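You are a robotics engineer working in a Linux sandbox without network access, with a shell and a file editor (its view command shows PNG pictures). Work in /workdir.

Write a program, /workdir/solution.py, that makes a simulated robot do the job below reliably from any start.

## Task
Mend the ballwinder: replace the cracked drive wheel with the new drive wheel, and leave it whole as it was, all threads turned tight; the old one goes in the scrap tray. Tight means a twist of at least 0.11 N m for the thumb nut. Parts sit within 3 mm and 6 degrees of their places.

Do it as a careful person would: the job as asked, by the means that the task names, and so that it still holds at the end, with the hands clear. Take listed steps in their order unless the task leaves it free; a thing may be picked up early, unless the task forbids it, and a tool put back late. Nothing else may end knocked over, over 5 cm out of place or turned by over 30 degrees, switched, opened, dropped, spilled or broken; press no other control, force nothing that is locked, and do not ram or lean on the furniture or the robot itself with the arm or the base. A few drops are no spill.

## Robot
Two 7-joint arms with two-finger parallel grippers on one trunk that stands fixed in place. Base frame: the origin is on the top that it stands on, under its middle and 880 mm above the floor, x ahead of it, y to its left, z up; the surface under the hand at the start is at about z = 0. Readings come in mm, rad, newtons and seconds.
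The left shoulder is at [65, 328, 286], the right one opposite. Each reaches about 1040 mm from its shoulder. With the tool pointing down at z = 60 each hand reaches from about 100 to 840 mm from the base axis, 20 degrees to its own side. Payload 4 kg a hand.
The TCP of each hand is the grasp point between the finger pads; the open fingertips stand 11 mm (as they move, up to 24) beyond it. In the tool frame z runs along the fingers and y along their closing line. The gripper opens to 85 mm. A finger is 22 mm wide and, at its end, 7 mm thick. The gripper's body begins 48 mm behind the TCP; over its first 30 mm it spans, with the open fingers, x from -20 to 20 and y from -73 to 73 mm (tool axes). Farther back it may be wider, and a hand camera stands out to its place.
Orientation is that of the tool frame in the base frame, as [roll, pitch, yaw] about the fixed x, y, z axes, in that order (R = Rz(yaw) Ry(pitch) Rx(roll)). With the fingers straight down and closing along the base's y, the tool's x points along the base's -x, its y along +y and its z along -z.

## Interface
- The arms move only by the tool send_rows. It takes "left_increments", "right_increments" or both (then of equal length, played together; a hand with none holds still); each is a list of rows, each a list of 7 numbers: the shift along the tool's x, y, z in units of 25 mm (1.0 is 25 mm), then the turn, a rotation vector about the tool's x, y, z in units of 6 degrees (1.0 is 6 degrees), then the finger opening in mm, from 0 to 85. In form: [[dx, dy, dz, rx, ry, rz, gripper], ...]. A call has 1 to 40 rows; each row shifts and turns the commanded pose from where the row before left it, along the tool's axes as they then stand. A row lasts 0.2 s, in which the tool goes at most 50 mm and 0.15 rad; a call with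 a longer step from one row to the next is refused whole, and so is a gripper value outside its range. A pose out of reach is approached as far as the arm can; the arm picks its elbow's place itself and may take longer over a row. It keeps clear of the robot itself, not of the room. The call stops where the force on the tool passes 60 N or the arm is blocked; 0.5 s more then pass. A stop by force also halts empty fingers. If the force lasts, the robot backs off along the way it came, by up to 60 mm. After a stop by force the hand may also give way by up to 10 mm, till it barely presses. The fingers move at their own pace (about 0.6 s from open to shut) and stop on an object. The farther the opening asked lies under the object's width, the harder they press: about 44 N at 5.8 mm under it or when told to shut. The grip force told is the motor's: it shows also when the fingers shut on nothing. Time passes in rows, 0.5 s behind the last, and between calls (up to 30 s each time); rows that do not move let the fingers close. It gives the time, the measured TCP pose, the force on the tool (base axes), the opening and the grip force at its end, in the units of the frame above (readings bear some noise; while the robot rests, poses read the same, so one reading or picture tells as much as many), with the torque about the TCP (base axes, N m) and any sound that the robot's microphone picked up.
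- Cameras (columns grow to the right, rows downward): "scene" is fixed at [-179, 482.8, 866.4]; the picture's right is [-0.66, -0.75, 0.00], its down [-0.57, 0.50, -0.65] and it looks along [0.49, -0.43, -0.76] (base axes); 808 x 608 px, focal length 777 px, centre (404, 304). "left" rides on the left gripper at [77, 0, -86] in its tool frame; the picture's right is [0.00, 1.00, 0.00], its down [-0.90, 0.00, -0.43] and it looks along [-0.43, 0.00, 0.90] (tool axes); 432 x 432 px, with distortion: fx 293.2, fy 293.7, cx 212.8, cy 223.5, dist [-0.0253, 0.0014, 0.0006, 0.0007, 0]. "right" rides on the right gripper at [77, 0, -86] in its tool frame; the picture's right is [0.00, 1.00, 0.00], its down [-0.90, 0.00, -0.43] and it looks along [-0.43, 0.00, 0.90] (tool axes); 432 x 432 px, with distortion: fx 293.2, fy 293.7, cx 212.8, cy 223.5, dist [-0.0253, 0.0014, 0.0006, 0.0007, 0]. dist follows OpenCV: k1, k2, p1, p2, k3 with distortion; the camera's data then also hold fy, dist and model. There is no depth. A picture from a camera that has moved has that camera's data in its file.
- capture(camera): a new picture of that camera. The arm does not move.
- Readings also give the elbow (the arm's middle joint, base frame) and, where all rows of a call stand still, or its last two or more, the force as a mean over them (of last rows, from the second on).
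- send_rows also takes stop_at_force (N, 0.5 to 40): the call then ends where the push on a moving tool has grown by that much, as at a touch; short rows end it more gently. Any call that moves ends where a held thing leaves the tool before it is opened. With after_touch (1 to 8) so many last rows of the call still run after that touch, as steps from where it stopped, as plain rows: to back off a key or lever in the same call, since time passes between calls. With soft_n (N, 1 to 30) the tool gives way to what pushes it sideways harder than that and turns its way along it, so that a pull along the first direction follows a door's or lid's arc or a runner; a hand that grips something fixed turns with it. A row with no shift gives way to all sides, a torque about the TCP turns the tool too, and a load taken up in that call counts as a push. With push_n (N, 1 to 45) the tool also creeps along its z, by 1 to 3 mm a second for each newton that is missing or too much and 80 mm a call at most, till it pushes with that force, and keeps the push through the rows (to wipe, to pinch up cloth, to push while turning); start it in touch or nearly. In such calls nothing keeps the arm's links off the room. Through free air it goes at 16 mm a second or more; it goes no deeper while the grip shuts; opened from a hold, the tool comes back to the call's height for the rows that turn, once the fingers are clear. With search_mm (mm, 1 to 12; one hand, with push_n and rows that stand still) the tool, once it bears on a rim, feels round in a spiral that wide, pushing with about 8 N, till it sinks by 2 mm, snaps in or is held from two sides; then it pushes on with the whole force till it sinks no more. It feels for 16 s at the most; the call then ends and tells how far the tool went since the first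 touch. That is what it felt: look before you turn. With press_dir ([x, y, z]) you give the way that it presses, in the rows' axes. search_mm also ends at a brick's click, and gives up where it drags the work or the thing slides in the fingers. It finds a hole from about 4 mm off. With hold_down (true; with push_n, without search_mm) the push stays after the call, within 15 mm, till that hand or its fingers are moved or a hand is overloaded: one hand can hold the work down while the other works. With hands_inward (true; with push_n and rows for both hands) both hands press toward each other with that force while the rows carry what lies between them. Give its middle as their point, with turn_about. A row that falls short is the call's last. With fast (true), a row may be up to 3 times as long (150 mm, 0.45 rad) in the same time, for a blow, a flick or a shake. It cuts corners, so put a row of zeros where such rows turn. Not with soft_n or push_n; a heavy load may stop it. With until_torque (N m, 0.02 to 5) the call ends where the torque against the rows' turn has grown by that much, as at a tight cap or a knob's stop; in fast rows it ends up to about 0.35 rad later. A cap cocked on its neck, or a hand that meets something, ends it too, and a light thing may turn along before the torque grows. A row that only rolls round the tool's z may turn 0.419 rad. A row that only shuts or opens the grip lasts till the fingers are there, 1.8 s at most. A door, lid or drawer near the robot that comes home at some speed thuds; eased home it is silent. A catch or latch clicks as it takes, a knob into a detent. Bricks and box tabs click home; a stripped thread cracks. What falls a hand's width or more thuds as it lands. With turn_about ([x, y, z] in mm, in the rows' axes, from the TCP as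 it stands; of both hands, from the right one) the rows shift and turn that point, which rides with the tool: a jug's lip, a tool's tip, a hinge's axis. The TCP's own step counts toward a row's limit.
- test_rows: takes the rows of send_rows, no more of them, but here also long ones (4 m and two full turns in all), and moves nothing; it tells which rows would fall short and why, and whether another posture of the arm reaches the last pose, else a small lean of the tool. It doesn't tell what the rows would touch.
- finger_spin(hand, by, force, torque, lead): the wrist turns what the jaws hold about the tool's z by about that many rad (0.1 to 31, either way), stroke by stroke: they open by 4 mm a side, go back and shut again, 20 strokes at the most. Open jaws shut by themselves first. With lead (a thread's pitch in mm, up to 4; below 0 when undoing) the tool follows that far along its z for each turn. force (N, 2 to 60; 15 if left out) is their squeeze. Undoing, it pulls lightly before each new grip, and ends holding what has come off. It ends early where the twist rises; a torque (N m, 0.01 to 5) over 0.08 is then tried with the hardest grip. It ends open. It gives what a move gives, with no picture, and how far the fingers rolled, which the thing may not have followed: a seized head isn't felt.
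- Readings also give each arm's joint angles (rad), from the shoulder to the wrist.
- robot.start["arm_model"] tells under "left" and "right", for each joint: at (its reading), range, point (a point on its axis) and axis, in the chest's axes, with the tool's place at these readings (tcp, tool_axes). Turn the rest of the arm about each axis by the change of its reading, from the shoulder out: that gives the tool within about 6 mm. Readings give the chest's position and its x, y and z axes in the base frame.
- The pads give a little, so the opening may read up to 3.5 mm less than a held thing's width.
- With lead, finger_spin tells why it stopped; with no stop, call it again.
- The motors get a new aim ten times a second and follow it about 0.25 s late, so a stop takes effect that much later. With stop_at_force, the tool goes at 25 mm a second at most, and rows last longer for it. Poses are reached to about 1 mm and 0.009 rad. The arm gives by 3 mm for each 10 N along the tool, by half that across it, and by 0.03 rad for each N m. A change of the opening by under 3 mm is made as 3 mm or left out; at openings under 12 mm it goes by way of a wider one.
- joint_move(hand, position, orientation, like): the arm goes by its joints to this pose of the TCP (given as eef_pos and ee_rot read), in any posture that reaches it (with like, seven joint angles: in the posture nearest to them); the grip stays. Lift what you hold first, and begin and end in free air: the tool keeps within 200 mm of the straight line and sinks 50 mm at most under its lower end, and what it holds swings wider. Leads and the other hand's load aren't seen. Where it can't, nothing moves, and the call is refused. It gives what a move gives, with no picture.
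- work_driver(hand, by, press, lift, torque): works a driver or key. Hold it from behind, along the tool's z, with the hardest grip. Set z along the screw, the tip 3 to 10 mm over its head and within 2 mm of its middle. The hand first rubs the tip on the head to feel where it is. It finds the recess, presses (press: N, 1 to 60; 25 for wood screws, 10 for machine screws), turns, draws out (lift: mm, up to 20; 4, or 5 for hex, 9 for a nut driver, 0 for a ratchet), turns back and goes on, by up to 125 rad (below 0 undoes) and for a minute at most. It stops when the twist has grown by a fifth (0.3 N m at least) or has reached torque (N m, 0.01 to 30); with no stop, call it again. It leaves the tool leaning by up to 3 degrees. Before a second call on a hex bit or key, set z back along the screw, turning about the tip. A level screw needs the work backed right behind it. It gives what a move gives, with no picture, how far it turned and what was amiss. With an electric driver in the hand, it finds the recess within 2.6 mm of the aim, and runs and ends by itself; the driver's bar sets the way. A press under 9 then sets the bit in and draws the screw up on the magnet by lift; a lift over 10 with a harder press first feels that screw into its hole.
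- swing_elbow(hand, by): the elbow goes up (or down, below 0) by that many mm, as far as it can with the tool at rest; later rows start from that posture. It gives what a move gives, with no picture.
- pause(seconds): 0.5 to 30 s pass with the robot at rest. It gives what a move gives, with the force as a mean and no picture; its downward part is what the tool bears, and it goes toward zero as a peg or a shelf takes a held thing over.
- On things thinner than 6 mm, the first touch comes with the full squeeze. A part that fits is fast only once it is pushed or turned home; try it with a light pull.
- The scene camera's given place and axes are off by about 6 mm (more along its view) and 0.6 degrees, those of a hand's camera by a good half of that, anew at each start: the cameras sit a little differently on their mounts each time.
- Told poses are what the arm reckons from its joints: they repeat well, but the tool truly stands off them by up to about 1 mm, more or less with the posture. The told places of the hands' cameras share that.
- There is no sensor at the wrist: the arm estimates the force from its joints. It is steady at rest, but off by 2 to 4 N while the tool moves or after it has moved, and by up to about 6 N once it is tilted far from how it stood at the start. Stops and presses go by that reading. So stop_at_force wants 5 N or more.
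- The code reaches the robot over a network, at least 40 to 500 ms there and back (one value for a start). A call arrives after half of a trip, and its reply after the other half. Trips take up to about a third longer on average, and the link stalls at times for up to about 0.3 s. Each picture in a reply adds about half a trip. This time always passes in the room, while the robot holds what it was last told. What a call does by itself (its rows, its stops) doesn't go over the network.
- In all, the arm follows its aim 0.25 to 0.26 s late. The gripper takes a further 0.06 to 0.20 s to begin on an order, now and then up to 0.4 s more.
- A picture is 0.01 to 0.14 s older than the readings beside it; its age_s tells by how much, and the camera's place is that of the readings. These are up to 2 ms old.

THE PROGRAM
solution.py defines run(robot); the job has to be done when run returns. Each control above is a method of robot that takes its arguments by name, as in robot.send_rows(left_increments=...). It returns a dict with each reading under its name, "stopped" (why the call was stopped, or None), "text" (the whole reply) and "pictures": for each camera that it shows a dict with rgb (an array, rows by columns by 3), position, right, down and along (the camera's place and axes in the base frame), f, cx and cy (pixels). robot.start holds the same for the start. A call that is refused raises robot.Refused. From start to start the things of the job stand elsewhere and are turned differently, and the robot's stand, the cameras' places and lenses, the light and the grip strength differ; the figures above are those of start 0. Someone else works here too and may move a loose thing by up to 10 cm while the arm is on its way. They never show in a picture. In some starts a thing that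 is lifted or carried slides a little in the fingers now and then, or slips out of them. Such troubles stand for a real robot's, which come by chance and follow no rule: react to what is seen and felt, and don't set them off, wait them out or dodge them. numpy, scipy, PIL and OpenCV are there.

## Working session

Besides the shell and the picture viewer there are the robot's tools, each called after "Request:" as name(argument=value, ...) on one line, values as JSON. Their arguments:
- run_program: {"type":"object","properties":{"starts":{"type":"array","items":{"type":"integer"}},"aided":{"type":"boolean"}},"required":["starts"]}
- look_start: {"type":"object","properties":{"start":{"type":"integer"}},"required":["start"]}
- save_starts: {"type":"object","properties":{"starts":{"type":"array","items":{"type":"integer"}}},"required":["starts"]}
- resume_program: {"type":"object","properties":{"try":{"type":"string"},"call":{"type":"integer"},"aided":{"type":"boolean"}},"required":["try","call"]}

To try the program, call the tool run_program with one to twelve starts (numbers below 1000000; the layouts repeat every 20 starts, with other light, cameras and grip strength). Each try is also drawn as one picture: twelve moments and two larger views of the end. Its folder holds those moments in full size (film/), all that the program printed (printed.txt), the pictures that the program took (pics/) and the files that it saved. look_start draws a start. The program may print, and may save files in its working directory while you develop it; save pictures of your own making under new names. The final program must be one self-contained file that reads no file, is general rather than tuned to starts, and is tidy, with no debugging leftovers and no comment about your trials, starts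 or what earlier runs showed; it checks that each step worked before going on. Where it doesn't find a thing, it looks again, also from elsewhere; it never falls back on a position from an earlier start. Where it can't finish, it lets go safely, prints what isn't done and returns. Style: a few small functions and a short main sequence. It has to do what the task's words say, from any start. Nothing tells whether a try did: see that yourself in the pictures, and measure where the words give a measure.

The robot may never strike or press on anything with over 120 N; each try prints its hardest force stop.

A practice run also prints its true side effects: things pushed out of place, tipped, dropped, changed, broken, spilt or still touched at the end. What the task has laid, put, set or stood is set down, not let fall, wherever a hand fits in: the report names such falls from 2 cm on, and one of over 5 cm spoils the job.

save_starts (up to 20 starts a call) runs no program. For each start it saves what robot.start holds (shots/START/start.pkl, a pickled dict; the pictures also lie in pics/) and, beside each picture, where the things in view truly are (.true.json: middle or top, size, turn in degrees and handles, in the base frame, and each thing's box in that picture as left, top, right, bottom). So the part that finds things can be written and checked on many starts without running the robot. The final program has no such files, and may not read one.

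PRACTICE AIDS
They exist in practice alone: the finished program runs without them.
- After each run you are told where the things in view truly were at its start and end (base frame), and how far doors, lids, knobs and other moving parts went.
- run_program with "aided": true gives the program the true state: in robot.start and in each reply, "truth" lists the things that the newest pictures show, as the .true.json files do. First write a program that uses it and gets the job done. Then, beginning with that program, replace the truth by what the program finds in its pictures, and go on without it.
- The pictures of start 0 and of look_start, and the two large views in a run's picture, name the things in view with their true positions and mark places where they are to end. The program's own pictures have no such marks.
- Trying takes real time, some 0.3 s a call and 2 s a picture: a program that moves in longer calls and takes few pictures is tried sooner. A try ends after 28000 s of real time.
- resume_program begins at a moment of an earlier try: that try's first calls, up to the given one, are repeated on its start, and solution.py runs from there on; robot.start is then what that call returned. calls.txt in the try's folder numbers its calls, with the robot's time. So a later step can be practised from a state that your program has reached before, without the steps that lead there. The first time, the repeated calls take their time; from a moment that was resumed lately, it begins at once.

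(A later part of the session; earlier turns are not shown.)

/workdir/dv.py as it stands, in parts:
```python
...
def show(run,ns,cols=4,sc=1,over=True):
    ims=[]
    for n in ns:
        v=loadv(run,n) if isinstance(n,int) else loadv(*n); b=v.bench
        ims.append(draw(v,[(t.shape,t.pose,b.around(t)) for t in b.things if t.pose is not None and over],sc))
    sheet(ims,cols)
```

Request:
run_program(starts=[120,121,122,123], aided=true)

```text
start 120: the program ran to its end; ended at 1134 s after 433 calls; force stops 0; side effects: none; picture: runs/025_start120/film.png
truly, at the start (base frame, mm): drive wheel middle [307.0, 340.0, 25.0], turned -8.0 degrees; winder bridge middle [254.0, 118.0, 69.0], turned -90.0 degrees; winder crank middle [246.0, 64.0, 99.0], turned -120.0 degrees; winder cone middle [254.0, 157.0, 119.0], turned -90.0 degrees; thumb nut middle [254.0, 80.0, 99.0], turned -90.0 degrees; cracked drive wheel middle [254.0, 80.0, 51.0], turned -90.0 degrees; scrap tray top [360.0, -205.0, 16.0], turned -90.0 degrees; leaflet middle [580.0, -28.0, 133.0], turned -90.0 degrees; paste dauber middle [500.0, 370.0, 30.0], turned 90.0 degrees; paste pot middle [510.0, 450.0, 15.0], turned -90.0 degrees; ballwinder base middle [254.0, 115.0, 71.0], turned -90.0 degrees; winder repair board middle [320.0, 115.0, 6.0], turned -90.0 degrees; scrap tray middle [360.0, -205.0, 25.0], turned -90.0 degrees; pattern weight middle [620.0, 520.0, 23.0], turned 90.0 degrees; card embosser crank middle [790.0, 338.0, 115.0], turned to 0.0 degrees (shut 0.0, open 360.0); pattern weight middle [620.0, 600.0, 23.0], turned 90.0 degrees
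truly, at the end (base frame, mm): drive wheel middle [254.0, 80.0, 51.0], turned -62.0 degrees; winder bridge middle [253.0, 119.0, 69.0], turned -90.0 degrees; winder crank middle [433.0, 217.0, 22.0], turned 170.0 degrees; winder cone middle [254.0, 157.0, 119.0], turned -86.0 degrees; thumb nut middle [400.0, -3.0, 24.0], turned 67.0 degrees; cracked drive wheel middle [361.0, -206.0, 29.0], turned -119.0 degrees; paste dauber middle [500.0, 370.0, 30.0], turned 90.0 degrees; winder repair board middle [320.0, 115.0, 6.0], turned -90.0 degrees; ballwinder base middle [254.0, 115.0, 71.0], turned -90.0 degrees; paste pot middle [510.0, 450.0, 15.0], turned -90.0 degrees; leaflet middle [580.0, -28.0, 133.0], turned -90.0 degrees; pattern weight middle [620.0, 520.0, 23.0], turned 90.0 degrees; card embosser roller yoke middle [790.0, 200.0, 91.0], slid to 0.0 (shut 0.0, open 4.0); card embosser crank middle [790.0, 338.0, 115.0], turned to 0.0 degrees (shut 0.0, open 360.0); card embosser roller middle [790.0, 200.0, 66.0], turned to 0.0 degrees (shut 0.0, open 360.0); card embosser lower roller middle [790.0, 200.0, 30.0], turned to 0.0 degrees (shut 0.0, open 360.0)
truly, parts that move: card embosser crank turns from 0 (shut) to 360 (open) degrees: 0 at the start, 0 to 0 on the way, 0 at the end; card embosser pressure lever turns from -40 (shut) to 10 (open) degrees: -40 at the start, -40 to -40 on the way, -40 at the end; card embosser roller yoke slides from 0 (shut) to 4 (open) mm: 0 at the start, 0 to 0 on the way, 0 at the end; card embosser roller turns from 0 (shut) to 360 (open) degrees: 0 at the start, 0 to 0 on the way, 0 at the end; card embosser lower roller turns from 0 (shut) to 360 (open) degrees: 0 at the start, 0 to 0 on the way, 0 at the end
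Once more: the crank slipped out of the fingers.
Once more: the crank had toppled.
Once more: the bridge is not seen where it was let go.
Once more: the right hand did not get where it was sent.
Once more: the crank was not where it had been.
Once more: the right hand did not get where it was sent.
Once more: the right hand did not get where it was sent.
Once more: the right hand did not get where it was sent.
Once more: the right hand did not get where it was sent.
Once more: the right hand did not get where it was sent.
Once more: the right hand did not get where it was sent.
Once more: the right hand did not get where it was sent.
Once more: the right hand did not get where it was sent.
Once more: the right hand did not get where it was sent.
Stopped: that step failed again and again. Not done: mount (crank), fit_nut (thumb nut).

start 121: the program ran to its end; ended at 674 s after 242 calls; force stops 0; side effects: none; picture: runs/025_start121/film.png
truly, at the start (base frame, mm): drive wheel middle [266.0, 378.0, 25.0], turned 161.0 degrees; winder bridge middle [204.0, 168.0, 69.0], turned -90.0 degrees; winder crank middle [196.0, 114.0, 99.0], turned -120.0 degrees; winder cone middle [204.0, 207.0, 119.0], turned -90.0 degrees; thumb nut middle [204.0, 130.0, 99.0], turned -90.0 degrees; cracked drive wheel middle [204.0, 130.0, 51.0], turned -90.0 degrees; scrap tray top [310.0, -155.0, 16.0], turned -90.0 degrees; leaflet middle [536.0, 30.0, 133.0], turned -88.0 degrees; winder repair board middle [270.0, 165.0, 6.0], turned -90.0 degrees; ballwinder base middle [204.0, 165.0, 71.0], turned -90.0 degrees; paste pot middle [460.0, 500.0, 15.0], turned -90.0 degrees; scrap tray middle [310.0, -155.0, 25.0], turned -90.0 degrees; paste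 dauber middle [450.0, 420.0, 30.0], turned 90.0 degrees; pattern weight middle [570.0, 570.0, 23.0], turned 90.0 degrees; pattern weight middle [570.0, 650.0, 23.0], turned 90.0 degrees; pattern weight middle [570.0, 730.0, 23.0], turned 90.0 degrees
truly, at the end (base frame, mm): drive wheel middle [266.0, 378.0, 25.0], turned 161.0 degrees; winder bridge middle [204.0, 168.0, 69.0], turned -90.0 degrees; winder crank middle [348.0, 114.0, 37.0], turned -91.0 degrees; winder cone middle [353.0, 243.0, 32.0], turned -156.0 degrees; thumb nut middle [349.0, 48.0, 24.0], turned 64.0 degrees; cracked drive wheel middle [204.0, 130.0, 51.0], turned -90.0 degrees; scrap tray top [310.0, -155.0, 16.0], turned -90.0 degrees; winder repair board middle [270.0, 165.0, 6.0], turned -90.0 degrees; ballwinder base middle [204.0, 165.0, 71.0], turned -90.0 degrees; paste dauber middle [450.0, 420.0, 30.0], turned 90.0 degrees; leaflet middle [536.0, 30.0, 133.0], turned -88.0 degrees; paste pot middle [460.0, 500.0, 15.0], turned -90.0 degrees; pattern weight middle [570.0, 570.0, 23.0], turned 90.0 degrees; card embosser roller middle [740.0, 250.0, 66.0], turned to 0.0 degrees (shut 0.0, open 360.0); card embosser lower roller middle [740.0, 250.0, 30.0], turned to 0.0 degrees (shut 0.0, open 360.0); scrap tray middle [310.0, -155.0, 25.0], turned -90.0 degrees
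truly, parts that move: card embosser roller turns from 0 (shut) to 360 (open) degrees: 0 at the start, 0 to 0 on the way, 0 at the end; card embosser lower roller turns from 0 (shut) to 360 (open) degrees: 0 at the start, 0 to 0 on the way, 0 at the end; card embosser crank turns from 0 (shut) to 360 (open) degrees: 0 at the start, 0 to 0 on the way, 0 at the end; card embosser pressure lever turns from -40 (shut) to 10 (open) degrees: -40 at the start, -40 to -40 on the way, -40 at the end
Once more: the cone slipped out of the fingers.
Once more: the right hand did not get where it was sent.
Once more: the right hand did not get where it was sent.
Once more: the right hand did not get where it was sent.
Once more: the right hand did not get where it was sent.
Once more: the right hand did not get where it was sent.
Once more: the right hand did not get where it was sent.
Once more: the right hand did not get where it was sent.
Once more: the right hand did not get where it was sent.
Once more: the right hand did not get where it was sent.
Stopped: that step failed again and again. Not done: take_off (cone), take_off (bridge), take_off (cracked wheel), mount (new wheel), mount (bridge), mount (cone), mount (crank), fit_nut (thumb nut).

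start 122: the program ran to its end; ended at 757 s after 238 calls; force stops 0; side effects: none; picture: runs/025_start122/film.png
truly, at the start (base frame, mm): drive wheel middle [348.0, 255.0, 25.0], turned -34.0 degrees; winder bridge middle [254.0, -32.0, 69.0], turned -90.0 degrees; winder crank middle [246.0, -86.0, 99.0], turned -120.0 degrees; winder cone middle [254.0, 7.0, 119.0], turned -90.0 degrees; thumb nut middle [254.0, -70.0, 99.0], turned -90.0 degrees; cracked drive wheel middle [254.0, -70.0, 51.0], turned -90.0 degrees; scrap tray top [360.0, -355.0, 16.0], turned -90.0 degrees; paste dauber middle [500.0, 220.0, 30.0], turned 90.0 degrees; paste pot middle [510.0, 300.0, 15.0], turned -90.0 degrees; leaflet middle [580.0, -178.0, 133.0], turned -90.0 degrees; winder repair board middle [320.0, -35.0, 6.0], turned -90.0 degrees; scrap tray middle [360.0, -355.0, 25.0], turned -90.0 degrees; ballwinder base middle [254.0, -35.0, 71.0], turned -90.0 degrees; card embosser crank middle [790.0, 188.0, 115.0], turned to 0.0 degrees (shut 0.0, open 360.0); pattern weight middle [620.0, 370.0, 23.0], turned 90.0 degrees; card embosser roller yoke middle [790.0, 50.0, 91.0], slid to 0.0 (shut 0.0, open 4.0)
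truly, at the end (base frame, mm): drive wheel middle [348.0, 255.0, 25.0], turned -34.0 degrees; winder bridge middle [254.0, -32.0, 69.0], turned -90.0 degrees; winder crank middle [247.0, -87.0, 99.0], turned -114.0 degrees; winder cone middle [254.0, 7.0, 119.0], turned -90.0 degrees; thumb nut middle [286.0, -67.0, 62.0], turned 62.0 degrees; cracked drive wheel middle [254.0, -70.0, 51.0], turned -90.0 degrees; scrap tray top [360.0, -355.0, 16.0], turned -90.0 degrees; ballwinder base middle [254.0, -35.0, 71.0], turned -90.0 degrees; winder repair board middle [320.0, -35.0, 6.0], turned -90.0 degrees; leaflet middle [580.0, -178.0, 133.0], turned -90.0 degrees; scrap tray middle [360.0, -355.0, 25.0], turned -90.0 degrees; paste pot middle [510.0, 300.0, 15.0], turned -90.0 degrees; paste dauber middle [500.0, 220.0, 30.0], turned 90.0 degrees; pattern weight middle [620.0, 450.0, 23.0], turned 90.0 degrees; pattern weight middle [620.0, 530.0, 23.0], turned 90.0 degrees; pattern weight middle [620.0, 370.0, 23.0], turned 90.0 degrees
truly, parts that move: card embosser crank turns from 0 (shut) to 360 (open) degrees: 0 at the start, 0 to 0 on the way, 0 at the end; card embosser roller yoke slides from 0 (shut) to 4 (open) mm: 0 at the start, 0 to 0 on the way, 0 at the end
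Once more: the thumb nut slipped out of the fingers.
Once more: the fingers met something on their way down to the thumb nut.
Once more: the fingers met something on their way down to the thumb nut.
Once more: the fingers met something on their way down to the thumb nut.
Once more: the fingers met something on their way down to the thumb nut.
Once more: the fingers met something on their way down to the thumb nut.
Once more: the fingers met something on their way down to the thumb nut.
Once more: the fingers met something on their way down to the thumb nut.
Once more: the fingers met something on their way down to the thumb nut.
Once more: the fingers met something on their way down to the thumb nut.
Stopped: that step failed again and again. Not done: take_off (thumb nut), take_off (crank), take_off (cone), take_off (bridge), take_off (cracked wheel), mount (new wheel), mount (bridge), mount (cone), mount (crank), fit_nut (thumb nut).

start 123: the program ran to its end; ended at 889 s after 521 calls; force stops 0; side effects: none; picture: runs/025_start123/film.png
truly, at the start (base frame, mm): drive wheel middle [275.0, 257.0, 25.0], turned -153.0 degrees; winder bridge middle [254.0, 18.0, 69.0], turned -90.0 degrees; winder crank middle [246.0, -36.0, 99.0], turned -120.0 degrees; winder cone middle [254.0, 57.0, 119.0], turned -90.0 degrees; thumb nut middle [254.0, -20.0, 99.0], turned -90.0 degrees; cracked drive wheel middle [254.0, -20.0, 51.0], turned -90.0 degrees; scrap tray top [360.0, -305.0, 16.0], turned -90.0 degrees; leaflet middle [580.0, -128.0, 133.0], turned -90.0 degrees; paste dauber middle [500.0, 270.0, 30.0], turned 90.0 degrees; paste pot middle [510.0, 350.0, 15.0], turned -90.0 degrees; scrap tray middle [360.0, -305.0, 25.0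], turned -90.0 degrees; winder repair board middle [320.0, 15.0, 6.0], turned -90.0 degrees; ballwinder base middle [254.0, 15.0, 71.0], turned -90.0 degrees; pattern weight middle [620.0, 420.0, 23.0], turned 90.0 degrees; yellow t-shirt middle [589.0, -437.0, 38.0], its own corners (two of the hem, then the upper outer ends) [[508.0, -446.0, 6.0], [573.0, -432.0, 6.0], [638.0, -536.0, 6.0], [532.0, -370.0, 6.0]], the middle of its top edge [669.0, -459.0, 6.0], 19% lying open; card embosser crank middle [790.0, 238.0, 115.0], turned to 0.0 degrees (shut 0.0, open 360.0)
truly, at the end (base frame, mm): drive wheel middle [254.0, -20.0, 51.0], turned 162.0 degrees; winder bridge middle [254.0, 18.0, 69.0], turned -90.0 degrees; winder crank middle [246.0, -36.0, 99.0], turned -120.0 degrees; winder cone middle [254.0, 57.0, 119.0], turned -90.0 degrees; thumb nut middle [254.0, -20.0, 99.0], turned 75.0 degrees; cracked drive wheel middle [361.0, -306.0, 29.0], turned -157.0 degrees; scrap tray top [360.0, -305.0, 16.0], turned -90.0 degrees; ballwinder base middle [254.0, 15.0, 71.0], turned -90.0 degrees; winder repair board middle [320.0, 15.0, 6.0], turned -90.0 degrees; paste pot middle [510.0, 350.0, 15.0], turned -90.0 degrees; paste dauber middle [500.0, 270.0, 30.0], turned 90.0 degrees; ink pad middle [299.0, 660.0, 8.0], turned -90.0 degrees; scrap tray middle [360.0, -305.0, 25.0], turned -90.0 degrees; leaflet middle [580.0, -128.0, 133.0], turned -90.0 degrees; repair ticket middle [430.0, 660.0, 1.0], turned -90.0 degrees; pattern weight middle [620.0, 420.0, 23.0], turned 90.0 degrees
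truly, parts that move: card embosser crank turns from 0 (shut) to 360 (open) degrees: 0 at the start, 0 to 0 on the way, 0 at the end; card embosser roller turns from 0 (shut) to 360 (open) degrees: 0 at the start, 0 to 0 on the way, 0 at the end; card embosser lower roller turns from 0 (shut) to 360 (open) degrees: 0 at the start, 0 to 0 on the way, 0 at the end; card embosser roller yoke slides from 0 (shut) to 4 (open) mm: 0 at the start, 0 to 0 on the way, 0 at the end
Once more: the bridge slipped out of the fingers.
Once more: the cracked wheel slipped out of the fingers.
Once more: the new wheel slipped out of the fingers.
Once more: the bridge slipped out of the fingers.
Once more: the crank is not between the fingers.
```

```bash
cd /workdir; for s in 120 121 122; do echo == $s; grep -v -E "glimpse|likeness" runs/025_start$s/log.txt | cut -c1-220 | head -70 | tail -60; done
```

```text
== 120
  247 v018 find_part >> found crank [169.2 -77.8  23.4] tilt 91 err[ 1.  -0.3 -0. ] yaw+0.2 TILT91
  262 v021 take_hold crank err[ 1.7  0.3 -0. ] yaw+1.3 TILT91 w 15.1 33.6
   >> let go crank tilt 16 [ 0.2  0.9 -0.8  1.9 -0.4 -0.2  1.3] [ 391.  -258.8  535.9]
   >> Once more: the crank had toppled.
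   !! crank believed [436.7 169.8  15.5] tool [279.7  -0.1 340.3] w 42.7 true ([417.0, 169.0, 37.0], 164.0, 0, [12.0, 62.0])
  284 v022 empty_hand
  294 v025 measure_again >> base err[ 0.2 -0.   0.5] yaw+0.2 crank err[ 4.4 11.6  2.1] yaw+2.3
  334 v028 find_part >> found crank [433.9 164.7  12. ] tilt 0 err[0.6 0.  0. ] yaw+1.0
  345 v031 take_hold cone err[ 0.  -0.5  0. ] w 29.3 34.0
  348     send ['heard: pop'] None [254.4 156.3 110.6]
  350 v032 follow_slide SLID cone err[ 2.3  8.2 -1.2] tilt 11
  366 v036 take_hold bridge err[0.6 0.6 0. ] yaw+0.1 w 31.9 33.8
  370 v037 follow_slide SLID bridge err[ 0.1 -0.2  0.2] yaw+0.1 tilt 1
   >> Once more: the bridge is not seen where it was let go.
   !! bridge believed [399.  170.5  12. ] tool [397.  166.1 108.7] w 46.3 true ([392.0, 175.0, 29.0], -90.0, 14, [12.0, 46.0])
  378 v039 empty_hand
  388 v042 measure_again >> base err[ 0.2 -0.   0.5] yaw+0.2 crank err[-12.4 -47.   15. ] yaw-5.0 TILT90
  415 v045 find_part >> found bridge [393.8 175.3  24.3] tilt 12 err[ 1.1 -0.5  0.2] yaw-0.1 TILT14
  426 v048 take_hold bridge err[ 0.  -0.   0.3] yaw+0.2 TILT14 w 31.9 33.9
  433 v049 follow_slide
  442 v051 find scrap tray err[ 2.3 -0.3  0. ] yaw+0.1
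  454 v054 take_hold cracked wheel err[ 0.5 -0.3  0. ] w 28.8 34.1
  460     send ['stopped in row 9 (right hand): the held thing left the tool; the commanded pose is now the measured one'] stopped in row 9 (right hand): the held thing left the tool [ 363.6 -204.8  108.6]
   >> Once more: the right hand did not get where it was sent.
   !! cracked wheel believed [ 363.6 -204.8  108.6] tool [ 363.9 -205.   146.8] w 0.0 true ([358.0, -182.0, 40.0], -114.0, 10, [12.0, 68.0])
  463 v055 empty_hand
  472 v058 measure_again >> base err[ 0.2 -0.   0.5] yaw+0.2 crank err[-13.4 -47.   15. ] yaw-5.0 TILT90
  482 v061 find_part >> found cracked wheel [ 359.3 -180.3   27.4] tilt 9 err[ 0.9 -0.4  0.2] TILT10
  492 v064 take_hold cracked wheel err[0.5 0.  0.2] TILT10 w 29.5 34.1
  496 v065 follow_slide
  507 v067 find new wheel err[3.3 2.4 0. ]
  519 v070 calibrate [ 1.2 -2.2 -5.3 -1.5  1.6  2.3] err[0.2 0.2 0. ]
  526 v073 take_hold new wheel err[ 0.4 -0.  -0. ] w 30.0 34.1
  531 v074 follow_slide
  538 v074 lower_onto_seat base err[ 0.2 -0.   0.5] yaw+0.2 end [-0.2 -0.5  0.1] [-0.8  3.4 -0.1]
  553 v078 take_hold bridge err[  1.1  -4.6 -12. ] yaw-0.2 TILT14 w 33.1 33.2
  557 v079 follow_slide
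  570     send [] stopped in row 5 (right hand): it sank and bears again, or is held from two sides [254.  114.8  51.3]
  570 v079 lower_onto_seat base err[ 0.2 -0.   0.5] yaw+0.2 end [ -0.1  -3.7 -12.7] [-0.8  1.6 -0.7]
  580 v083 take_hold cone err[ 0.4  0.5 -0. ] w 28.3 33.6
  585 v084 follow_slide
  589 v084 lower_onto_seat base err[ 0.2 -0.   0.5] yaw+0.2 end [0.2 0.1 1.6] [-0.1 -0.1 -0.2]
  592     send ['heard: snap'] None [254.8 157.7  74. ]
   >> Once more: the crank was not where it had been.
   !! crank believed [433.9 164.7  12. ] tool [412.3 170.6 100.9] w 34.3 true ([433.0, 217.0, 22.0], 170.0, 91, [7.0, 36.0])
  603 v087 empty_hand
  615 v090 measure_again >> base err[ 0.2 -0.   0.5] yaw+0.2 crank err[-15.4 -48.   15. ] yaw-5.0 TILT91
  733 v099 find_part >> found crank [445.2 188.7  23.8] tilt 92 err[ 0.2 -0.8  0. ] yaw-0.2 TILT91
  736     send ['right hand out of reach, approached as far as the arm can: row 4 (row 4: joint 4 at its end (1 is at the shoulder); short by 14.0 mm and 0.14 rad)'] None None
   >> Once more: the right hand did not get where it was sent.
   !! crank believed [445.2 188.7  23.8] tool [415.2 237.9 165.1] w 34.8 true ([433.0, 217.0, 22.0], 170.0, 91, [7.0, 36.0])
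  740     send ['right hand out of reach, approached as far as the arm can: row 2 (row 2: joint 4 at its end (1 is at the shoulder); short by 18.0 mm and 0.0 rad)'] None None
  740 v100 empty_hand
  750 v103 measure_again >> base err[ 0.2 -0.   0.5] yaw+0.2 crank err[ 0.2 -0.8  0. ] yaw-0.2 TILT91
  786     send ['right hand out of reach, approached as far as the arm can: row 6 (row 6: joint 4 at its end (1 is at the shoulder); short by 27.0 mm and 0.122 rad)'] None None
   >> Once more: the right hand did not get where it was sent.
   !! crank believed [445.2 188.7  23.8] tool [525.  179.4 235.8] w 85.2 true ([433.0, 217.0, 22.0], 170.0, 91, [7.0, 36.0])
  788 v105 empty_hand
  798 v108 measure_again >> base err[ 0.2 -0.   0.5] yaw+0.2 crank err[ 0.2 -0.8  0. ] yaw-0.2 TILT91
  834     send ['right hand out of reach, approached as far as the arm can: row 6 (row 6: joint 4 at its end (1 is at the shoulder); short by 27.0 mm and 0.122 rad)'] None None
== 121
   !! cone believed [260.8 188.9 149.2] tool [261.1 189.1 215.2] w 0.0 true ([353.0, 243.0, 32.0], -156.0, 101, [-12.0, 76.0])
  234 v017 empty_hand
  245 v020 measure_again >> base err[-0.4 -0.2  0.5] yaw+0.4 crank err[-0.3 -0.2  0. ] yaw+0.7
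  282 v023 find_part >> found cone [348.6 198.7  41.3] tilt 101 err[ 0.  -0.3  1.1] TILT101
  285     send ['right hand out of reach, approached as far as the arm can: row 5 (row 5: joint 4 at its end (1 is at the shoulder); short by 12.0 mm and 0.105 rad)'] None None
   >> Once more: the right hand did not get where it was sent.
   !! cone believed [348.6 198.7  41.3] tool [337.  248.1 150.3] w 43.1 true ([353.0, 243.0, 32.0], -156.0, 101, [-12.0, 76.0])
  290     send ['right hand out of reach, approached as far as the arm can: row 2 (row 2: joint 4, 6 at its end (1 is at the shoulder); short by 17.0 mm and 0.0 rad)'] None None
  290 v024 empty_hand
  301 v027 measure_again >> base err[-0.4 -0.2  0.5] yaw+0.4 crank err[-0.3 -0.2  0. ] yaw+0.7
  333 v030 find_part >> found cone [348.4 197.8  39.1] tilt 99 err[-0.1 -1.1 -0.2] TILT101
  336     send ['right hand out of reach, approached as far as the arm can: row 5 (row 5: the arm is stretched; short by 12.0 mm and 0.105 rad)'] None None
   >> Once more: the right hand did not get where it was sent.
   !! cone believed [348.4 197.8  39.1] tool [336.8 248.  151. ] w 43.7 true ([353.0, 243.0, 32.0], -156.0, 101, [-12.0, 76.0])
  340     send ['right hand out of reach, approached as far as the arm can: row 2 (row 2: joint 4, 6 at its end (1 is at the shoulder); short by 17.0 mm and 0.0 rad)'] None None
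  340 v031 empty_hand
  351 v034 measure_again >> base err[-0.4 -0.2  0.5] yaw+0.4 crank err[-0.3 -0.2  0. ] yaw+0.7
  382 v037 find_part >> found cone [348.5 197.8  39.2] tilt 99 err[ 0.  -1.  -0.2] TILT101
  385     send ['right hand out of reach, approached as far as the arm can: row 5 (row 5: joint 4, 6 at its end (1 is at the shoulder); short by 13.0 mm and 0.105 rad)'] None None
   >> Once more: the right hand did not get where it was sent.
   !! cone believed [348.5 197.8  39.2] tool [337.1 247.  150.3] w 42.8 true ([353.0, 243.0, 32.0], -156.0, 101, [-12.0, 76.0])
  389     send ['right hand out of reach, approached as far as the arm can: row 2 (row 2: joint 4, 6 at its end (1 is at the shoulder); short by 17.0 mm and 0.0 rad)'] None None
  389 v038 empty_hand
  400 v041 measure_again >> base err[-0.4 -0.2  0.5] yaw+0.4 crank err[-0.3 -0.2  0. ] yaw+0.7
  434 v044 find_part >> found cone [349.  197.8  38.8] tilt 99 err[ 0.3 -1.  -0.1] TILT101
  438     send ['right hand out of reach, approached as far as the arm can: row 5 (row 5: joint 6 at its end (1 is at the shoulder); short by 12.0 mm and 0.105 rad)'] None None
   >> Once more: the right hand did not get where it was sent.
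   !! cone believed [349.  197.8  38.8] tool [336.6 247.8 150.3] w 43.1 true ([353.0, 243.0, 32.0], -156.0, 101, [-12.0, 76.0])
  441     send ['right hand out of reach, approached as far as the arm can: row 2 (row 2: joint 4, 6 at its end (1 is at the shoulder); short by 17.0 mm and 0.0 rad)'] None None
  441 v045 empty_hand
  452 v048 measure_again >> base err[-0.4 -0.2  0.5] yaw+0.4 crank err[-0.3 -0.2  0. ] yaw+0.7
  483 v051 find_part >> found cone [348.7 198.   40.2] tilt 100 err[-0.  -0.9  0.5] TILT101
  487     send ['right hand out of reach, approached as far as the arm can: row 5 (row 5: the arm is stretched; short by 13.0 mm and 0.122 rad)'] None None
   >> Once more: the right hand did not get where it was sent.
   !! cone believed [348.7 198.   40.2] tool [336.3 248.2 151.7] w 43.7 true ([353.0, 243.0, 32.0], -156.0, 101, [-12.0, 76.0])
  490     send ['right hand out of reach, approached as far as the arm can: row 2 (row 2: joint 4, 6 at its end (1 is at the shoulder); short by 17.0 mm and 0.0 rad)'] None None
  490 v052 empty_hand
  501 v055 measure_again >> base err[-0.4 -0.2  0.5] yaw+0.4 crank err[-0.3 -0.2  0. ] yaw+0.7
  530 v058 find_part >> found cone [348.5 198.   39.8] tilt 100 err[-0.  -0.9  0. ] TILT101
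  534     send ['right hand out of reach, approached as far as the arm can: row 5 (row 5: the arm is stretched; short by 12.0 mm and 0.105 rad)'] None None
   >> Once more: the right hand did not get where it was sent.
   !! cone believed [348.5 198.   39.8] tool [336.2 247.7 150.2] w 42.8 true ([353.0, 243.0, 32.0], -156.0, 101, [-12.0, 76.0])
  537     send ['right hand out of reach, approached as far as the arm can: row 2 (row 2: joint 4, 6 at its end (1 is at the shoulder); short by 17.0 mm and 0.0 rad)'] None None
  537 v059 empty_hand
  548 v062 measure_again >> base err[-0.4 -0.2  0.5] yaw+0.4 crank err[-0.3 -0.2  0. ] yaw+0.7
  575 v065 find_part >> found cone [348.5 198.1  40.1] tilt 100 err[ 0.1 -0.7  0.7] TILT101
  578     send ['right hand out of reach, approached as far as the arm can: row 5 (row 5: the arm is stretched; short by 13.0 mm and 0.122 rad)'] None None
   >> Once more: the right hand did not get where it was sent.
   !! cone believed [348.5 198.1  40.1] tool [336.3 247.9 151.6] w 43.7 true ([353.0, 243.0, 32.0], -156.0, 101, [-12.0, 76.0])
  582     send ['right hand out of reach, approached as far as the arm can: row 2 (row 2: joint 4, 6 at its end (1 is at the shoulder); short by 17.0 mm and 0.0 rad)'] None None
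  582 v066 empty_hand
  593 v069 measure_again >> base err[-0.4 -0.2  0.5] yaw+0.4 crank err[-0.3 -0.2  0. ] yaw+0.7
  622 v072 find_part >> found cone [349.3 199.8  43.3] tilt 104 err[0.5 0.2 0.4] TILT101
  625     send ['right hand out of reach, approached as far as the arm can: row 5 (row 5: the arm is stretched; short by 14.0 mm and 0.122 rad)'] None None
   >> Once more: the right hand did not get where it was sent.
   !! cone believed [349.3 199.8  43.3] tool [337.4 249.4 152.7] w 43.7 true ([353.0, 243.0, 32.0], -156.0, 101, [-12.0, 76.0])
  628     send ['right hand out of reach, approached as far as the arm can: row 2 (row 2: joint 4, 6 at its end (1 is at the shoulder); short by 16.0 mm and 0.0 rad)'] None None
  628 v073 empty_hand
  639 v076 measure_again >> base err[-0.4 -0.2  0.5] yaw+0.4 crank err[-0.3 -0.2  0. ] yaw+0.7
  668 v079 find_part >> found cone [349.  197.9  39.7] tilt 99 err[ 0.4 -0.9  0.3] TILT101
== 122
   24 v004 calibrate [-2.5 -3.6 -1.4 -6.6  0.1  2.4] err[ 0.6 -0.2  0.5] yaw-0.2
   24 v004 measure_winder err[0.1 1.2 0. ] yaw+0.1 TILT3
  155 v006 take_hold thumb nut err[ 0.4 -0.1 -0.5] w 27.7 32.4
   >> DROP ('thumb nut', 0) [287.2 -67.6 150.5]
  161     send ['heard: thud'] None [287.1 -67.6 150.4]
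   >> Once more: the thumb nut slipped out of the fingers.
   !! thumb nut believed [287.1 -67.6 150.4] tool [286.9 -67.4 185.9] w 0.0 true ([286.0, -67.0, 62.0], 62.0, 0, [50.0, 73.0])
  163 v007 empty_hand
  173 v010 measure_again >> base err[ 0.6 -0.2  0.5] yaw-0.2 crank err[1.1 0.7 0. ] yaw-0.1 TILT3
  215 v013 find_part >> found thumb nut [285.9 -67.6  49. ] tilt 0 err[-0.1 -0.6 -1.5]
   >> Once more: the fingers met something on their way down to the thumb nut.
   !! thumb nut believed [287.1 -67.3  49. ] tool [287.4 -66.4  96.4] w 42.6 true ([286.0, -67.0, 62.0], 62.0, 0, [50.0, 73.0])
  227 v015 empty_hand
  235 v018 measure_again >> base err[ 0.6 -0.2  0.5] yaw-0.2 crank err[1.2 1.7 0. ] yaw+0.3 TILT5
  277 v021 find_part >> found thumb nut [286.1 -66.6  84.7] tilt 178 err[ 0.   0.  11.2]
   >> Once more: the fingers met something on their way down to the thumb nut.
   !! thumb nut believed [286.4 -66.3  84.7] tool [287.2 -60.5 108.3] w 42.6 true ([286.0, -67.0, 62.0], 62.0, 0, [50.0, 73.0])
  293 v023 empty_hand
  307 v026 measure_again >> base err[ 0.6 -0.2  0.5] yaw-0.2 crank err[1.1 1.7 0. ] yaw-0.1 TILT4
  349 v029 find_part >> found thumb nut [285.9 -66.9  84.5] tilt 177 err[ 0.  -0.5 11. ]
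   >> Once more: the fingers met something on their way down to the thumb nut.
   !! thumb nut believed [285.9 -66.2  84.5] tool [285.3 -61.1 115.8] w 42.2 true ([286.0, -67.0, 62.0], 62.0, 0, [50.0, 73.0])
  363 v031 empty_hand
  377 v034 measure_again >> base err[ 0.6 -0.2  0.5] yaw-0.2 crank err[1.1 1.7 0. ] yaw+0.1 TILT4
  420 v037 find_part >> found thumb nut [285.2 -67.   84.5] tilt 177 err[-0.5 -0.5 11.1]
   >> Once more: the fingers met something on their way down to the thumb nut.
   !! thumb nut believed [285.9 -65.1  84.5] tool [286.8 -66.4 114.4] w 42.2 true ([286.0, -67.0, 62.0], 62.0, 0, [50.0, 73.0])
  435 v039 empty_hand
  449 v042 measure_again >> base err[ 0.6 -0.2  0.5] yaw-0.2 crank err[0.1 1.7 0. ] yaw-0.1 TILT4
  490 v045 find_part >> found thumb nut [285.6 -66.4  84.6] tilt 177 err[-0.3 -0.  11.2]
   >> Once more: the fingers met something on their way down to the thumb nut.
   !! thumb nut believed [286.5 -65.8  84.6] tool [285.7 -60.3 115.9] w 41.4 true ([286.0, -67.0, 62.0], 62.0, 0, [50.0, 73.0])
  504 v047 empty_hand
  518 v050 measure_again >> base err[ 0.6 -0.2  0.5] yaw-0.2 crank err[0.1 1.7 0. ] yaw+0.1 TILT4
  560 v053 find_part >> found thumb nut [285.8 -67.5  48.5] tilt 0 err[-0.2 -0.5 -2. ]
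   >> Once more: the fingers met something on their way down to the thumb nut.
   !! thumb nut believed [287.9 -67.5  48.5] tool [287.6 -67.6  96.3] w 42.9 true ([286.0, -67.0, 61.0], 62.0, 0, [50.0, 73.0])
  571 v055 empty_hand
  579 v058 measure_again >> base err[ 0.6 -0.2  0.5] yaw-0.2 crank err[0.3 1.6 0. ] yaw+0.8 TILT5
  620 v061 find_part >> found thumb nut [285.9 -67.4  49.3] tilt 0 err[-0.1 -0.4 -1.2]
   >> Once more: the fingers met something on their way down to the thumb nut.
   !! thumb nut believed [287.4 -67.8  49.3] tool [287.9 -67.8  96.2] w 42.6 true ([286.0, -67.0, 61.0], 62.0, 0, [50.0, 73.0])
  631 v063 empty_hand
  639 v066 measure_again >> base err[ 0.6 -0.2  0.5] yaw-0.2 crank err[0.4 1.6 0. ] yaw+0.1 TILT5
  681 v069 find_part >> found thumb nut [285.9 -67.7  49.1] tilt 0 err[-0.1 -0.7 -1.4]
   >> Once more: the fingers met something on their way down to the thumb nut.
   !! thumb nut believed [287.6 -68.   49.1] tool [287.7 -67.4  96.4] w 42.2 true ([286.0, -67.0, 62.0], 62.0, 0, [50.0, 73.0])
  693 v071 empty_hand
  702 v074 measure_again >> base err[ 0.6 -0.2  0.5] yaw-0.2 crank err[0.5 1.5 0. ] yaw-0.3 TILT5
  742 v077 find_part >> found thumb nut [285.5 -66.6  84.5] tilt 177 err[-0.4 -0.2 11.1]
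   >> Once more: the fingers met something on their way down to the thumb nut.
   >> Stopped: that step failed again and again. Not done: take_off (thumb nut), take_off (crank), take_off (cone), take_off (bridge), take_off (cracked wheel), mount (new wheel), mount (bridge), mount (cone), mount (cra
END drive wheel [348.0, 255.0, 25.0] -34.0 0 [12.0, 38.0]
END winder bridge [254.0, -32.0, 69.0] -90.0 0 [64.0, 74.0]
END winder crank [247.0, -87.0, 99.0] -114.0 5 [72.0, 127.0]
END winder cone [254.0, 7.0, 119.0] -90.0 0 [74.0, 164.0]
END thumb nut [286.0, -67.0, 62.0] 62.0 0 [50.0, 73.0]
END cracked drive wheel [254.0, -70.0, 51.0] -90.0 0 [38.0, 64.0]
END ballwinder base [254.0, -35.0, 71.0] -90.0 0 [12.0, 131.0]
END scrap tray [360.0, -355.0, 25.0] -90.0 0 [12.0, 38.0]
```

```bash
cd /workdir && grep -h -E "held thing left|slipped out" runs/0{0,1}*_start*/log.txt runs/02[0-2]_start*/log.txt 2>/dev/null | cut -c1-150 | head -30; echo; grep -E "left the tool" -A3 runs/0*_start*/log.txt | grep '!!' | cut -c1-200; echo; grep -h "SLID" runs/0*_start*/log.txt | cut -c1-120; sed -n '/v031/,/v038/p' runs/025_start120/log.txt | cut -c1-150
```

```text
  273     send ['stopped in row 5 (right hand): the held thing left the tool; the commanded pose is now the measured one'] stopped in row 5 (right han
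 1080     send ['stopped in row 2 (right hand): the held thing left the tool; the commanded pose is now the measured one'] stopped in row 2 (right han
  265     send ['stopped in row 12 (right hand): the held thing left the tool; the commanded pose is now the measured one'] stopped in row 12 (right h
  653     send ['stopped in row 2 (right hand): the held thing left the tool; the commanded pose is now the measured one'] stopped in row 2 (right han
  571     send ['stopped in row 2 (right hand): the held thing left the tool; the commanded pose is now the measured one'] stopped in row 2 (right han
  339     send ['stopped in row 1 (right hand): the held thing left the tool; the commanded pose is now the measured one'] stopped in row 1 (right han
  652     send ['stopped in row 2 (right hand): the held thing left the tool; the commanded pose is now the measured one'] stopped in row 2 (right han
  320     send ['stopped in row 5 (right hand): the held thing left the tool; the commanded pose is now the measured one'] stopped in row 5 (right han

runs/020_start110/log.txt-   !! thumb nut believed [257.1   3.6  87. ] tool [257.1   3.8 175.8] w 0.0 true ([261.0, -33.0, 99.0], -156.0, 0, [87.0, 110.0])
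runs/020_start112/log.txt-   !! cracked wheel believed [253.6  29.7  95.4] tool [253.8  29.8 133.4] w 0.0 true ([254.0, 30.0, 51.0], -94.0, 0, [38.0, 64.0])
runs/020_start112/log.txt-   !! thumb nut believed [253.7  29.7  87. ] tool [253.8  30.9 177.3] w 0.0 true ([259.0, 3.0, 99.0], 61.0, 0, [87.0, 110.0])
runs/020_start115/log.txt-   !! thumb nut believed [254.5  29.   87. ] tool [255.5  28.7 176.1] w 0.0 true ([252.0, 18.0, 99.0], 63.0, 0, [87.0, 110.0])
runs/020_start117/log.txt-   !! bridge believed [398.1 121.1  46.8] tool [398.  120.9  77.1] w 0.0 true ([395.0, 122.0, 17.0], -94.0, 0, [12.0, 22.0])
runs/020_start117/log.txt-   !! thumb nut believed [253.   30.1  87. ] tool [253.8  31.2 174.8] w 0.0 true ([257.0, 4.0, 99.0], 56.0, 0, [87.0, 110.0])
runs/022_start124/log.txt-   !! bridge believed [398.7 119.3  32.1] tool [398.6 119.3  58.3] w 0.0 true ([398.0, 120.0, 17.0], -91.0, 0, [12.0, 22.0])
runs/023_start122/log.txt-   !! new wheel believed [342.3 235.6 156.2] tool [342.  235.4 194.3] w 0.0 true ([349.0, 254.0, 25.0], -42.0, 0, [12.0, 38.0])
runs/024_start121/log.txt-   !! cone believed [266.2 212.6 149.9] tool [266.3 212.7 215.5] w 0.0 true ([357.0, 234.0, 32.0], -82.0, 101, [-4.0, 67.0])
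runs/025_start120/log.txt-   !! cracked wheel believed [ 363.6 -204.8  108.6] tool [ 363.9 -205.   146.8] w 0.0 true ([358.0, -182.0, 40.0], -114.0, 10, [12.0, 68.0])

  171 v007 follow_slide SLID thumb nut err[-0.   0.   1.5] tilt 0
  216 v022 follow_slide SLID bridge err[ 1.1 -1.9  1.2] yaw-0.3 tilt 0
  219 v022 follow_slide SLID bridge err[0.3 0.3 1.8] yaw+1.4 tilt 0
  213 v022 follow_slide SLID bridge err[-0.2 -0.4  1.6] yaw+0.0 tilt 0
  223 v022 follow_slide SLID bridge err[0.3 0.7 0.9] yaw-0.3 tilt 0
  251 v022 follow_slide SLID bridge err[ 0.2 -0.2  0.4] yaw+0.3 tilt 0
  428 v052 follow_slide SLID crank err[-1.1 -2.9 -0.7] yaw-1.0 TILT3 tilt 0
  213 v022 follow_slide SLID bridge err[ 0.4 -0.2  1.6] yaw+0.0 tilt 0
  230 v022 follow_slide SLID bridge err[-0.5 -0.6  0.6] yaw+0.1 tilt 0
  233 v022 follow_slide SLID bridge err[-0.3  1.   0.8] yaw+0.2 tilt 0
  216 v022 follow_slide SLID bridge err[ 0.6 -1.3  0.3] yaw-0.1 tilt 0
  249 v027 follow_slide SLID bridge err[1.6 0.5 2. ] yaw+0.4 tilt 0
  347 v033 follow_slide SLID bridge err[ 0.8 -0.3  0.4] yaw+0.5 tilt 0
  446 v053 follow_slide SLID bridge err[ 1.   0.2 -0.9] yaw+0.0 tilt 0
  345 v033 follow_slide SLID bridge err[ 0.8 -1.   0.7] yaw-0.2 tilt 0
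  350 v032 follow_slide SLID cone err[ 2.3  8.2 -1.2] tilt 11
  370 v037 follow_slide SLID bridge err[ 0.1 -0.2  0.2] yaw+0.1 tilt 1
  345 v031 take_hold cone err[ 0.  -0.5  0. ] w 29.3 34.0
  348     send ['heard: pop'] None [254.4 156.3 110.6]
      v032 likeness -0.08 cone err[1.1 0.2 8.7]
  350 v032 follow_slide SLID cone err[ 2.3  8.2 -1.2] tilt 11
  357 v033 glimpse cone 1.00 err[0.4 0.1 0. ]
  359 v034 glimpse bridge 0.80 err[-0.5 -0.1  0. ] yaw+0.5
  364 v035 glimpse bridge 0.80 err[-0.4  0.6  0. ] yaw+0.1
  366 v036 take_hold bridge err[0.6 0.6 0. ] yaw+0.1 w 31.9 33.8
      v037 likeness -0.00 bridge err[ 0.1 -0.2 -2. ] yaw+0.1
  370 v037 follow_slide SLID bridge err[ 0.1 -0.2  0.2] yaw+0.1 tilt 1
  376 v038 glimpse bridge 0.30 err[  7.   -4.5 -12. ] yaw+0.1 TILT14
```

```bash
cd /workdir && cat dv.py; grep -v -E "glimpse|likeness" runs/025_start123/log.txt | cut -c1-200 | grep -E -A4 ">>" | head -70
```

```text
import pickle,glob,sys,time
for f in ('a_head','b_shapes','c_vision','d_find'): exec(open(f'/workdir/src/{f}.py').read())
np.set_printoptions(precision=2, suppress=True, linewidth=170)
def load(f,mount=None):
    d=pickle.load(open('/workdir/runs/'+f+'.pkl','rb')); h=list(d['pictures'])[0]
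    T=np.eye(4); T[:3,:3]=Rotation.from_euler('xyz',d[h+'_ee_rot']).as_matrix(); T[:3,3]=d[h+'_eef_pos']
    M=Mount(d['pictures'][h],T)
    if 'told' in d: M.told=d['told']
    else: M.told=pose((77,0,-86))@pose(turn=(0,-25.5,0))@upright(yaw=90)
    if mount is not None: M.correction=mount
    v=View(d['pictures'][h],T,d[h+'_gripper_width'],M); v.camera=lambda: v.tool@M.pose()
    v.rgb=np.asarray(d['pictures'][h]['rgb']); v.truth={t['name']:t for t in d.get('truth',[]) if 'centre' in t}; v.name=f
    return v
def draw(v,things,sc=2,crop=None,fingers=False,all_=False,bg=None):
    im=cv2.cvtColor(v.rgb,cv2.COLOR_RGB2BGR) if bg is None else bg
    im=cv2.resize(im,None,fx=sc,fy=sc,interpolation=cv2.INTER_CUBIC)
    P=lambda p:(int(round((p[0]+.5)*sc-.5)),int(round((p[1]+.5)*sc-.5)))
    for shape,where,others in things:
        l=outline(v,shape,where,others)
        if not len(l.points): continue
        px=v.project(apply(where,l.points)); f,w=edges_near(v,l,where,2.5)
        for p,q,ww in zip(px,f,w):
            cv2.circle(im,P(p),1,(0,255,0) if ww>0 and np.linalg.norm(p-q)<1.5 else (255,0,255),-1)
    if fingers:
        for s in finger_solids(v.opening):
            q=v.project(apply(v.tool,s)); o=hull_of(q)[0]
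            cv2.polylines(im,[np.array([P(p) for p in q[o]])],True,(0,255,255),1)
    if crop is not None:
        x,y,r=crop; im=cv2.getRectSubPix(im,(2*r*sc,2*r*sc),(x*sc,y*sc))
    cv2.putText(im,v.name,(4,14),0,0.45,(0,255,255),1)
    return im
def sheet(ims,cols,out='my/m1.png'):
    ims=list(ims)
    while len(ims)%cols: ims.append(np.zeros_like(ims[0]))
    cv2.imwrite(out,np.vstack([np.hstack(ims[i:i+cols]) for i in range(0,len(ims),cols)]))
def loadv(run,n):
    d=pickle.load(open('/workdir/runs/%s/v%03d.pkl'%(run,n),'rb'))
    v=load('%s/v%03d'%(run,n),d['mount']); v.poses=d['poses']; v.load=d['load']; v.d=d
    v.bench=Bench()
    for t in v.bench.things: t.pose=d['poses'][t.name]
    return v
def show(run,ns,cols=4,sc=1,over=True):
    ims=[]
    for n in ns:
        v=loadv(run,n) if isinstance(n,int) else loadv(*n); b=v.bench
        ims.append(draw(v,[(t.shape,t.pose,b.around(t)) for t in b.things if t.pose is not None and over],sc))
    sheet(ims,cols)
   >> DROP ('bridge', 0) [254.7  18.  126.5]
   >> Once more: the bridge slipped out of the fingers.
   !! bridge believed [254.7  18.1 126.2] tool [254.7  17.3 151.2] w 0.0 true ([254.0, 18.0, 69.0], -90.0, 0, [64.0, 74.0])
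  242 v022 empty_hand
  253 v025 measure_again >> base err[-0.   0.1  0.5] yaw+0.3 crank err[0.3 0.1 0. ] yaw+1.2
  280 v028 find_part >> found bridge [254.3  18.6  63.9] tilt 0 err[ 0.3  0.6 -0.1] yaw+0.0
  294 v031 take_hold bridge err[-0.4  0.5 -0.1] yaw+0.1 w 32.0 41.9
  299 v032 follow_slide
  309 v034 find scrap tray err[-0.7  1.   0. ] yaw+0.3
  325 v037 take_hold cracked wheel err[-0.2  0.1  0. ] w 29.2 41.4
   >> DROP ('cracked wheel', 0) [304.6  -6.9 149.7]
   >> Once more: the cracked wheel slipped out of the fingers.
   !! cracked wheel believed [304.4  -6.9 149.7] tool [304.8  -7.  187.9] w 0.0 true ([332.0, -8.0, 44.0], -113.0, 17, [6.0, 82.0])
  335 v038 empty_hand
  344 v041 measure_again >> base err[-0.   0.1  0.5] yaw+0.3 crank err[-3.7  1.1  0. ] yaw+10.2
  355 v044 find_part >> found cracked wheel [330.3  -7.5  35.3] tilt 13 err[1.1 0.8 3.9] TILT17
  367 v047 take_hold cracked wheel err[ 0.6 -0.2  3.9] TILT17 w 29.6 41.6
  374 v048 follow_slide
  386 v050 find new wheel err[0.7 0.8 0. ]
  398 v053 calibrate [ 0.4 -0.5 -1.4 -0.1 -0.6  1. ] err[-0.2  0.2  0. ]
--
   >> DROP ('new wheel', 1) [276.2 -19.2 149.6]
   >> Once more: the new wheel slipped out of the fingers.
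   !! new wheel believed [276.  -18.8 149.8] tool [280.8 -20.  190. ] w 0.0 true ([324.0, -22.0, 45.0], 166.0, 6, [25.0, 66.0])
  419 v057 empty_hand
  428 v060 measure_again >> base err[-0.   0.1  0.5] yaw+0.3 crank err[-3.7  1.1  0. ] yaw+10.2
  441 v063 find_part >> found new wheel [323.7 -21.4  29.6] tilt 0 err[-0.3  0.6 -2.4] TILT6
  451 v066 take_hold new wheel err[ 1.  -0.5 -2.4] TILT6 w 29.2 41.3
  457 v067 follow_slide
  465 v067 lower_onto_seat base err[-0.   0.1  0.5] yaw+0.3 end [-0.2 -0.2 -2.8] [0.5 0.5 1.1]
  482 v071 take_hold bridge err[0.1 0.7 0. ] yaw-0.2 w 32.0 41.9
   >> DROP ('bridge', 1) [300.9  -3.1 150.1]
  488     send ['heard: thud'] None [300.8  -3.3 150.3]
   >> Once more: the bridge slipped out of the fingers.
   !! bridge believed [300.8  -3.3 150.3] tool [300.8  -3.2 176. ] w 0.0 true ([303.0, -3.0, 54.0], -92.0, 2, [47.0, 60.0])
  490 v072 empty_hand
  501 v075 measure_again >> base err[-0.   0.1  0.5] yaw+0.3 crank err[-3.7  1.1  0. ] yaw+10.2
  524 v078 find_part >> found bridge [303.8  -2.5  48.8] tilt 0 err[ 0.8  0.5 -0.2] yaw+0.5
  536 v081 take_hold bridge err[-0.2  0.8 -0.2] yaw+0.4 w 32.0 42.2
  541 v082 follow_slide
  548 v082 lower_onto_seat base err[-0.   0.1  0.5] yaw+0.3 end [-0.1  0.4  0.8] [ 0.1  1.7 -0.5]
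  562 v086 take_hold cone err[-0.5 -0.4  0. ] w 29.2 41.1
--
   >> Once more: the crank is not between the fingers.
   !! crank believed [399.9 -20.1  12. ] tool [399.6 -42.9  38.6] w 34.4 true ([403.0, -37.0, 37.0], -100.0, 0, [12.0, 62.0])
  592 v091 empty_hand
  602 v094 measure_again >> base err[-0.   0.1  0.5] yaw+0.3 crank err[-3.2  0.1  0. ] yaw+9.6
  642 v097 find_part >> found crank [406.1 -20.6  12. ] tilt 0 err[ 0.5 -0.1 -0. ] yaw+0.9
  655 v100 take_hold crank err[-0.1  0.1  0. ] yaw+1.7 w 20.4 41.5
  660 v101 follow_slide
  667     send [] stopped in row 5 (right hand): it sank and bears again, or is held from two sides [254.  -19.5  74.1]
  667 v101 lower_onto_seat base err[-0.   0.1  0.5] yaw+0.3 end [-0.2  0.4  0.1] [-0.1  0.7 -0.5]
--
   >> The new wheel is in, the winder is whole and the cracked wheel lies in the scrap tray.
END drive wheel [254.0, -20.0, 51.0] 162.0 0 [38.0, 64.0]
END winder bridge [254.0, 18.0, 69.0] -90.0 0 [64.0, 74.0]
END winder crank [246.0, -36.0, 99.0] -120.0 3 [73.0, 126.0]
END winder cone [254.0, 57.0, 119.0] -90.0 0 [74.0, 164.0]
```

```bash
cd /workdir && python3 - <<'E'
from dv import *
show('025_start120',[31,32,33,37],cols=4,over=False)
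E
grep -n -B1 -A1 "left the tool" runs/023_start122/log.txt runs/024_start121/log.txt | cut -c1-200; grep -h "SLID" -B1 runs/0*_start*/log.txt | grep likeness | cut -c1-100
```

```text
runs/023_start122/log.txt-49-  324 v043 take_hold new wheel err[-0.7  0.3 -0. ] w 29.3 33.1
runs/023_start122/log.txt:50:  327     send ['stopped in row 4 (left hand): the held thing left the tool; the commanded pose is now the measured one'] stopped in row 4 (left hand): the held thing left
runs/023_start122/log.txt-51-   >> Once more: the left hand did not get where it was sent.
--
runs/024_start121/log.txt-16-  230     send ['heard: pop'] None [204.3 206.1 110.5]
runs/024_start121/log.txt:17:  232     send ['heard: thud', 'stopped in row 4 (right hand): the held thing left the tool; the commanded pose is now the measured one'] stopped in row 4 (right hand): th
runs/024_start121/log.txt-18-   >> Once more: the right hand did not get where it was sent.
      v007 likeness -0.11 thumb nut err[-0.   0.   2.6]
      v022 likeness 0.27 bridge err[ 1.1 -1.9  0.3] yaw-0.3
      v022 likeness 0.18 bridge err[0.3 0.3 1.3] yaw+1.4
      v022 likeness 0.23 bridge err[-0.2 -0.4  0.7] yaw+0.0
      v022 likeness 0.24 bridge err[ 0.3  0.7 -0.2] yaw-0.3
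      v022 likeness 0.10 bridge err[ 0.2 -0.2  0.5] yaw+0.3
      v052 likeness -0.11 crank err[-1.1 -2.9 -0.3] yaw-1.0 TILT3
      v022 likeness 0.22 bridge err[ 0.4 -0.2  0.2] yaw+0.0
      v022 likeness 0.25 bridge err[-0.5 -0.6 -0.3] yaw+0.1
      v022 likeness 0.09 bridge err[-0.3  1.   0.2] yaw+0.2
      v022 likeness 0.17 bridge err[ 0.6 -1.3  0.1] yaw-0.1
      v027 likeness 0.20 bridge err[1.6 0.5 1.3] yaw+0.4
      v033 likeness 0.28 bridge err[ 0.8 -0.3 -0.3] yaw+0.5
      v053 likeness -0.24 bridge err[1.  0.2 3.5] yaw+0.0
      v033 likeness 0.21 bridge err[ 0.8 -1.   0.5] yaw-0.2
      v032 likeness -0.08 cone err[1.1 0.2 8.7]
      v037 likeness -0.00 bridge err[ 0.1 -0.2 -2. ] yaw+0.1
```

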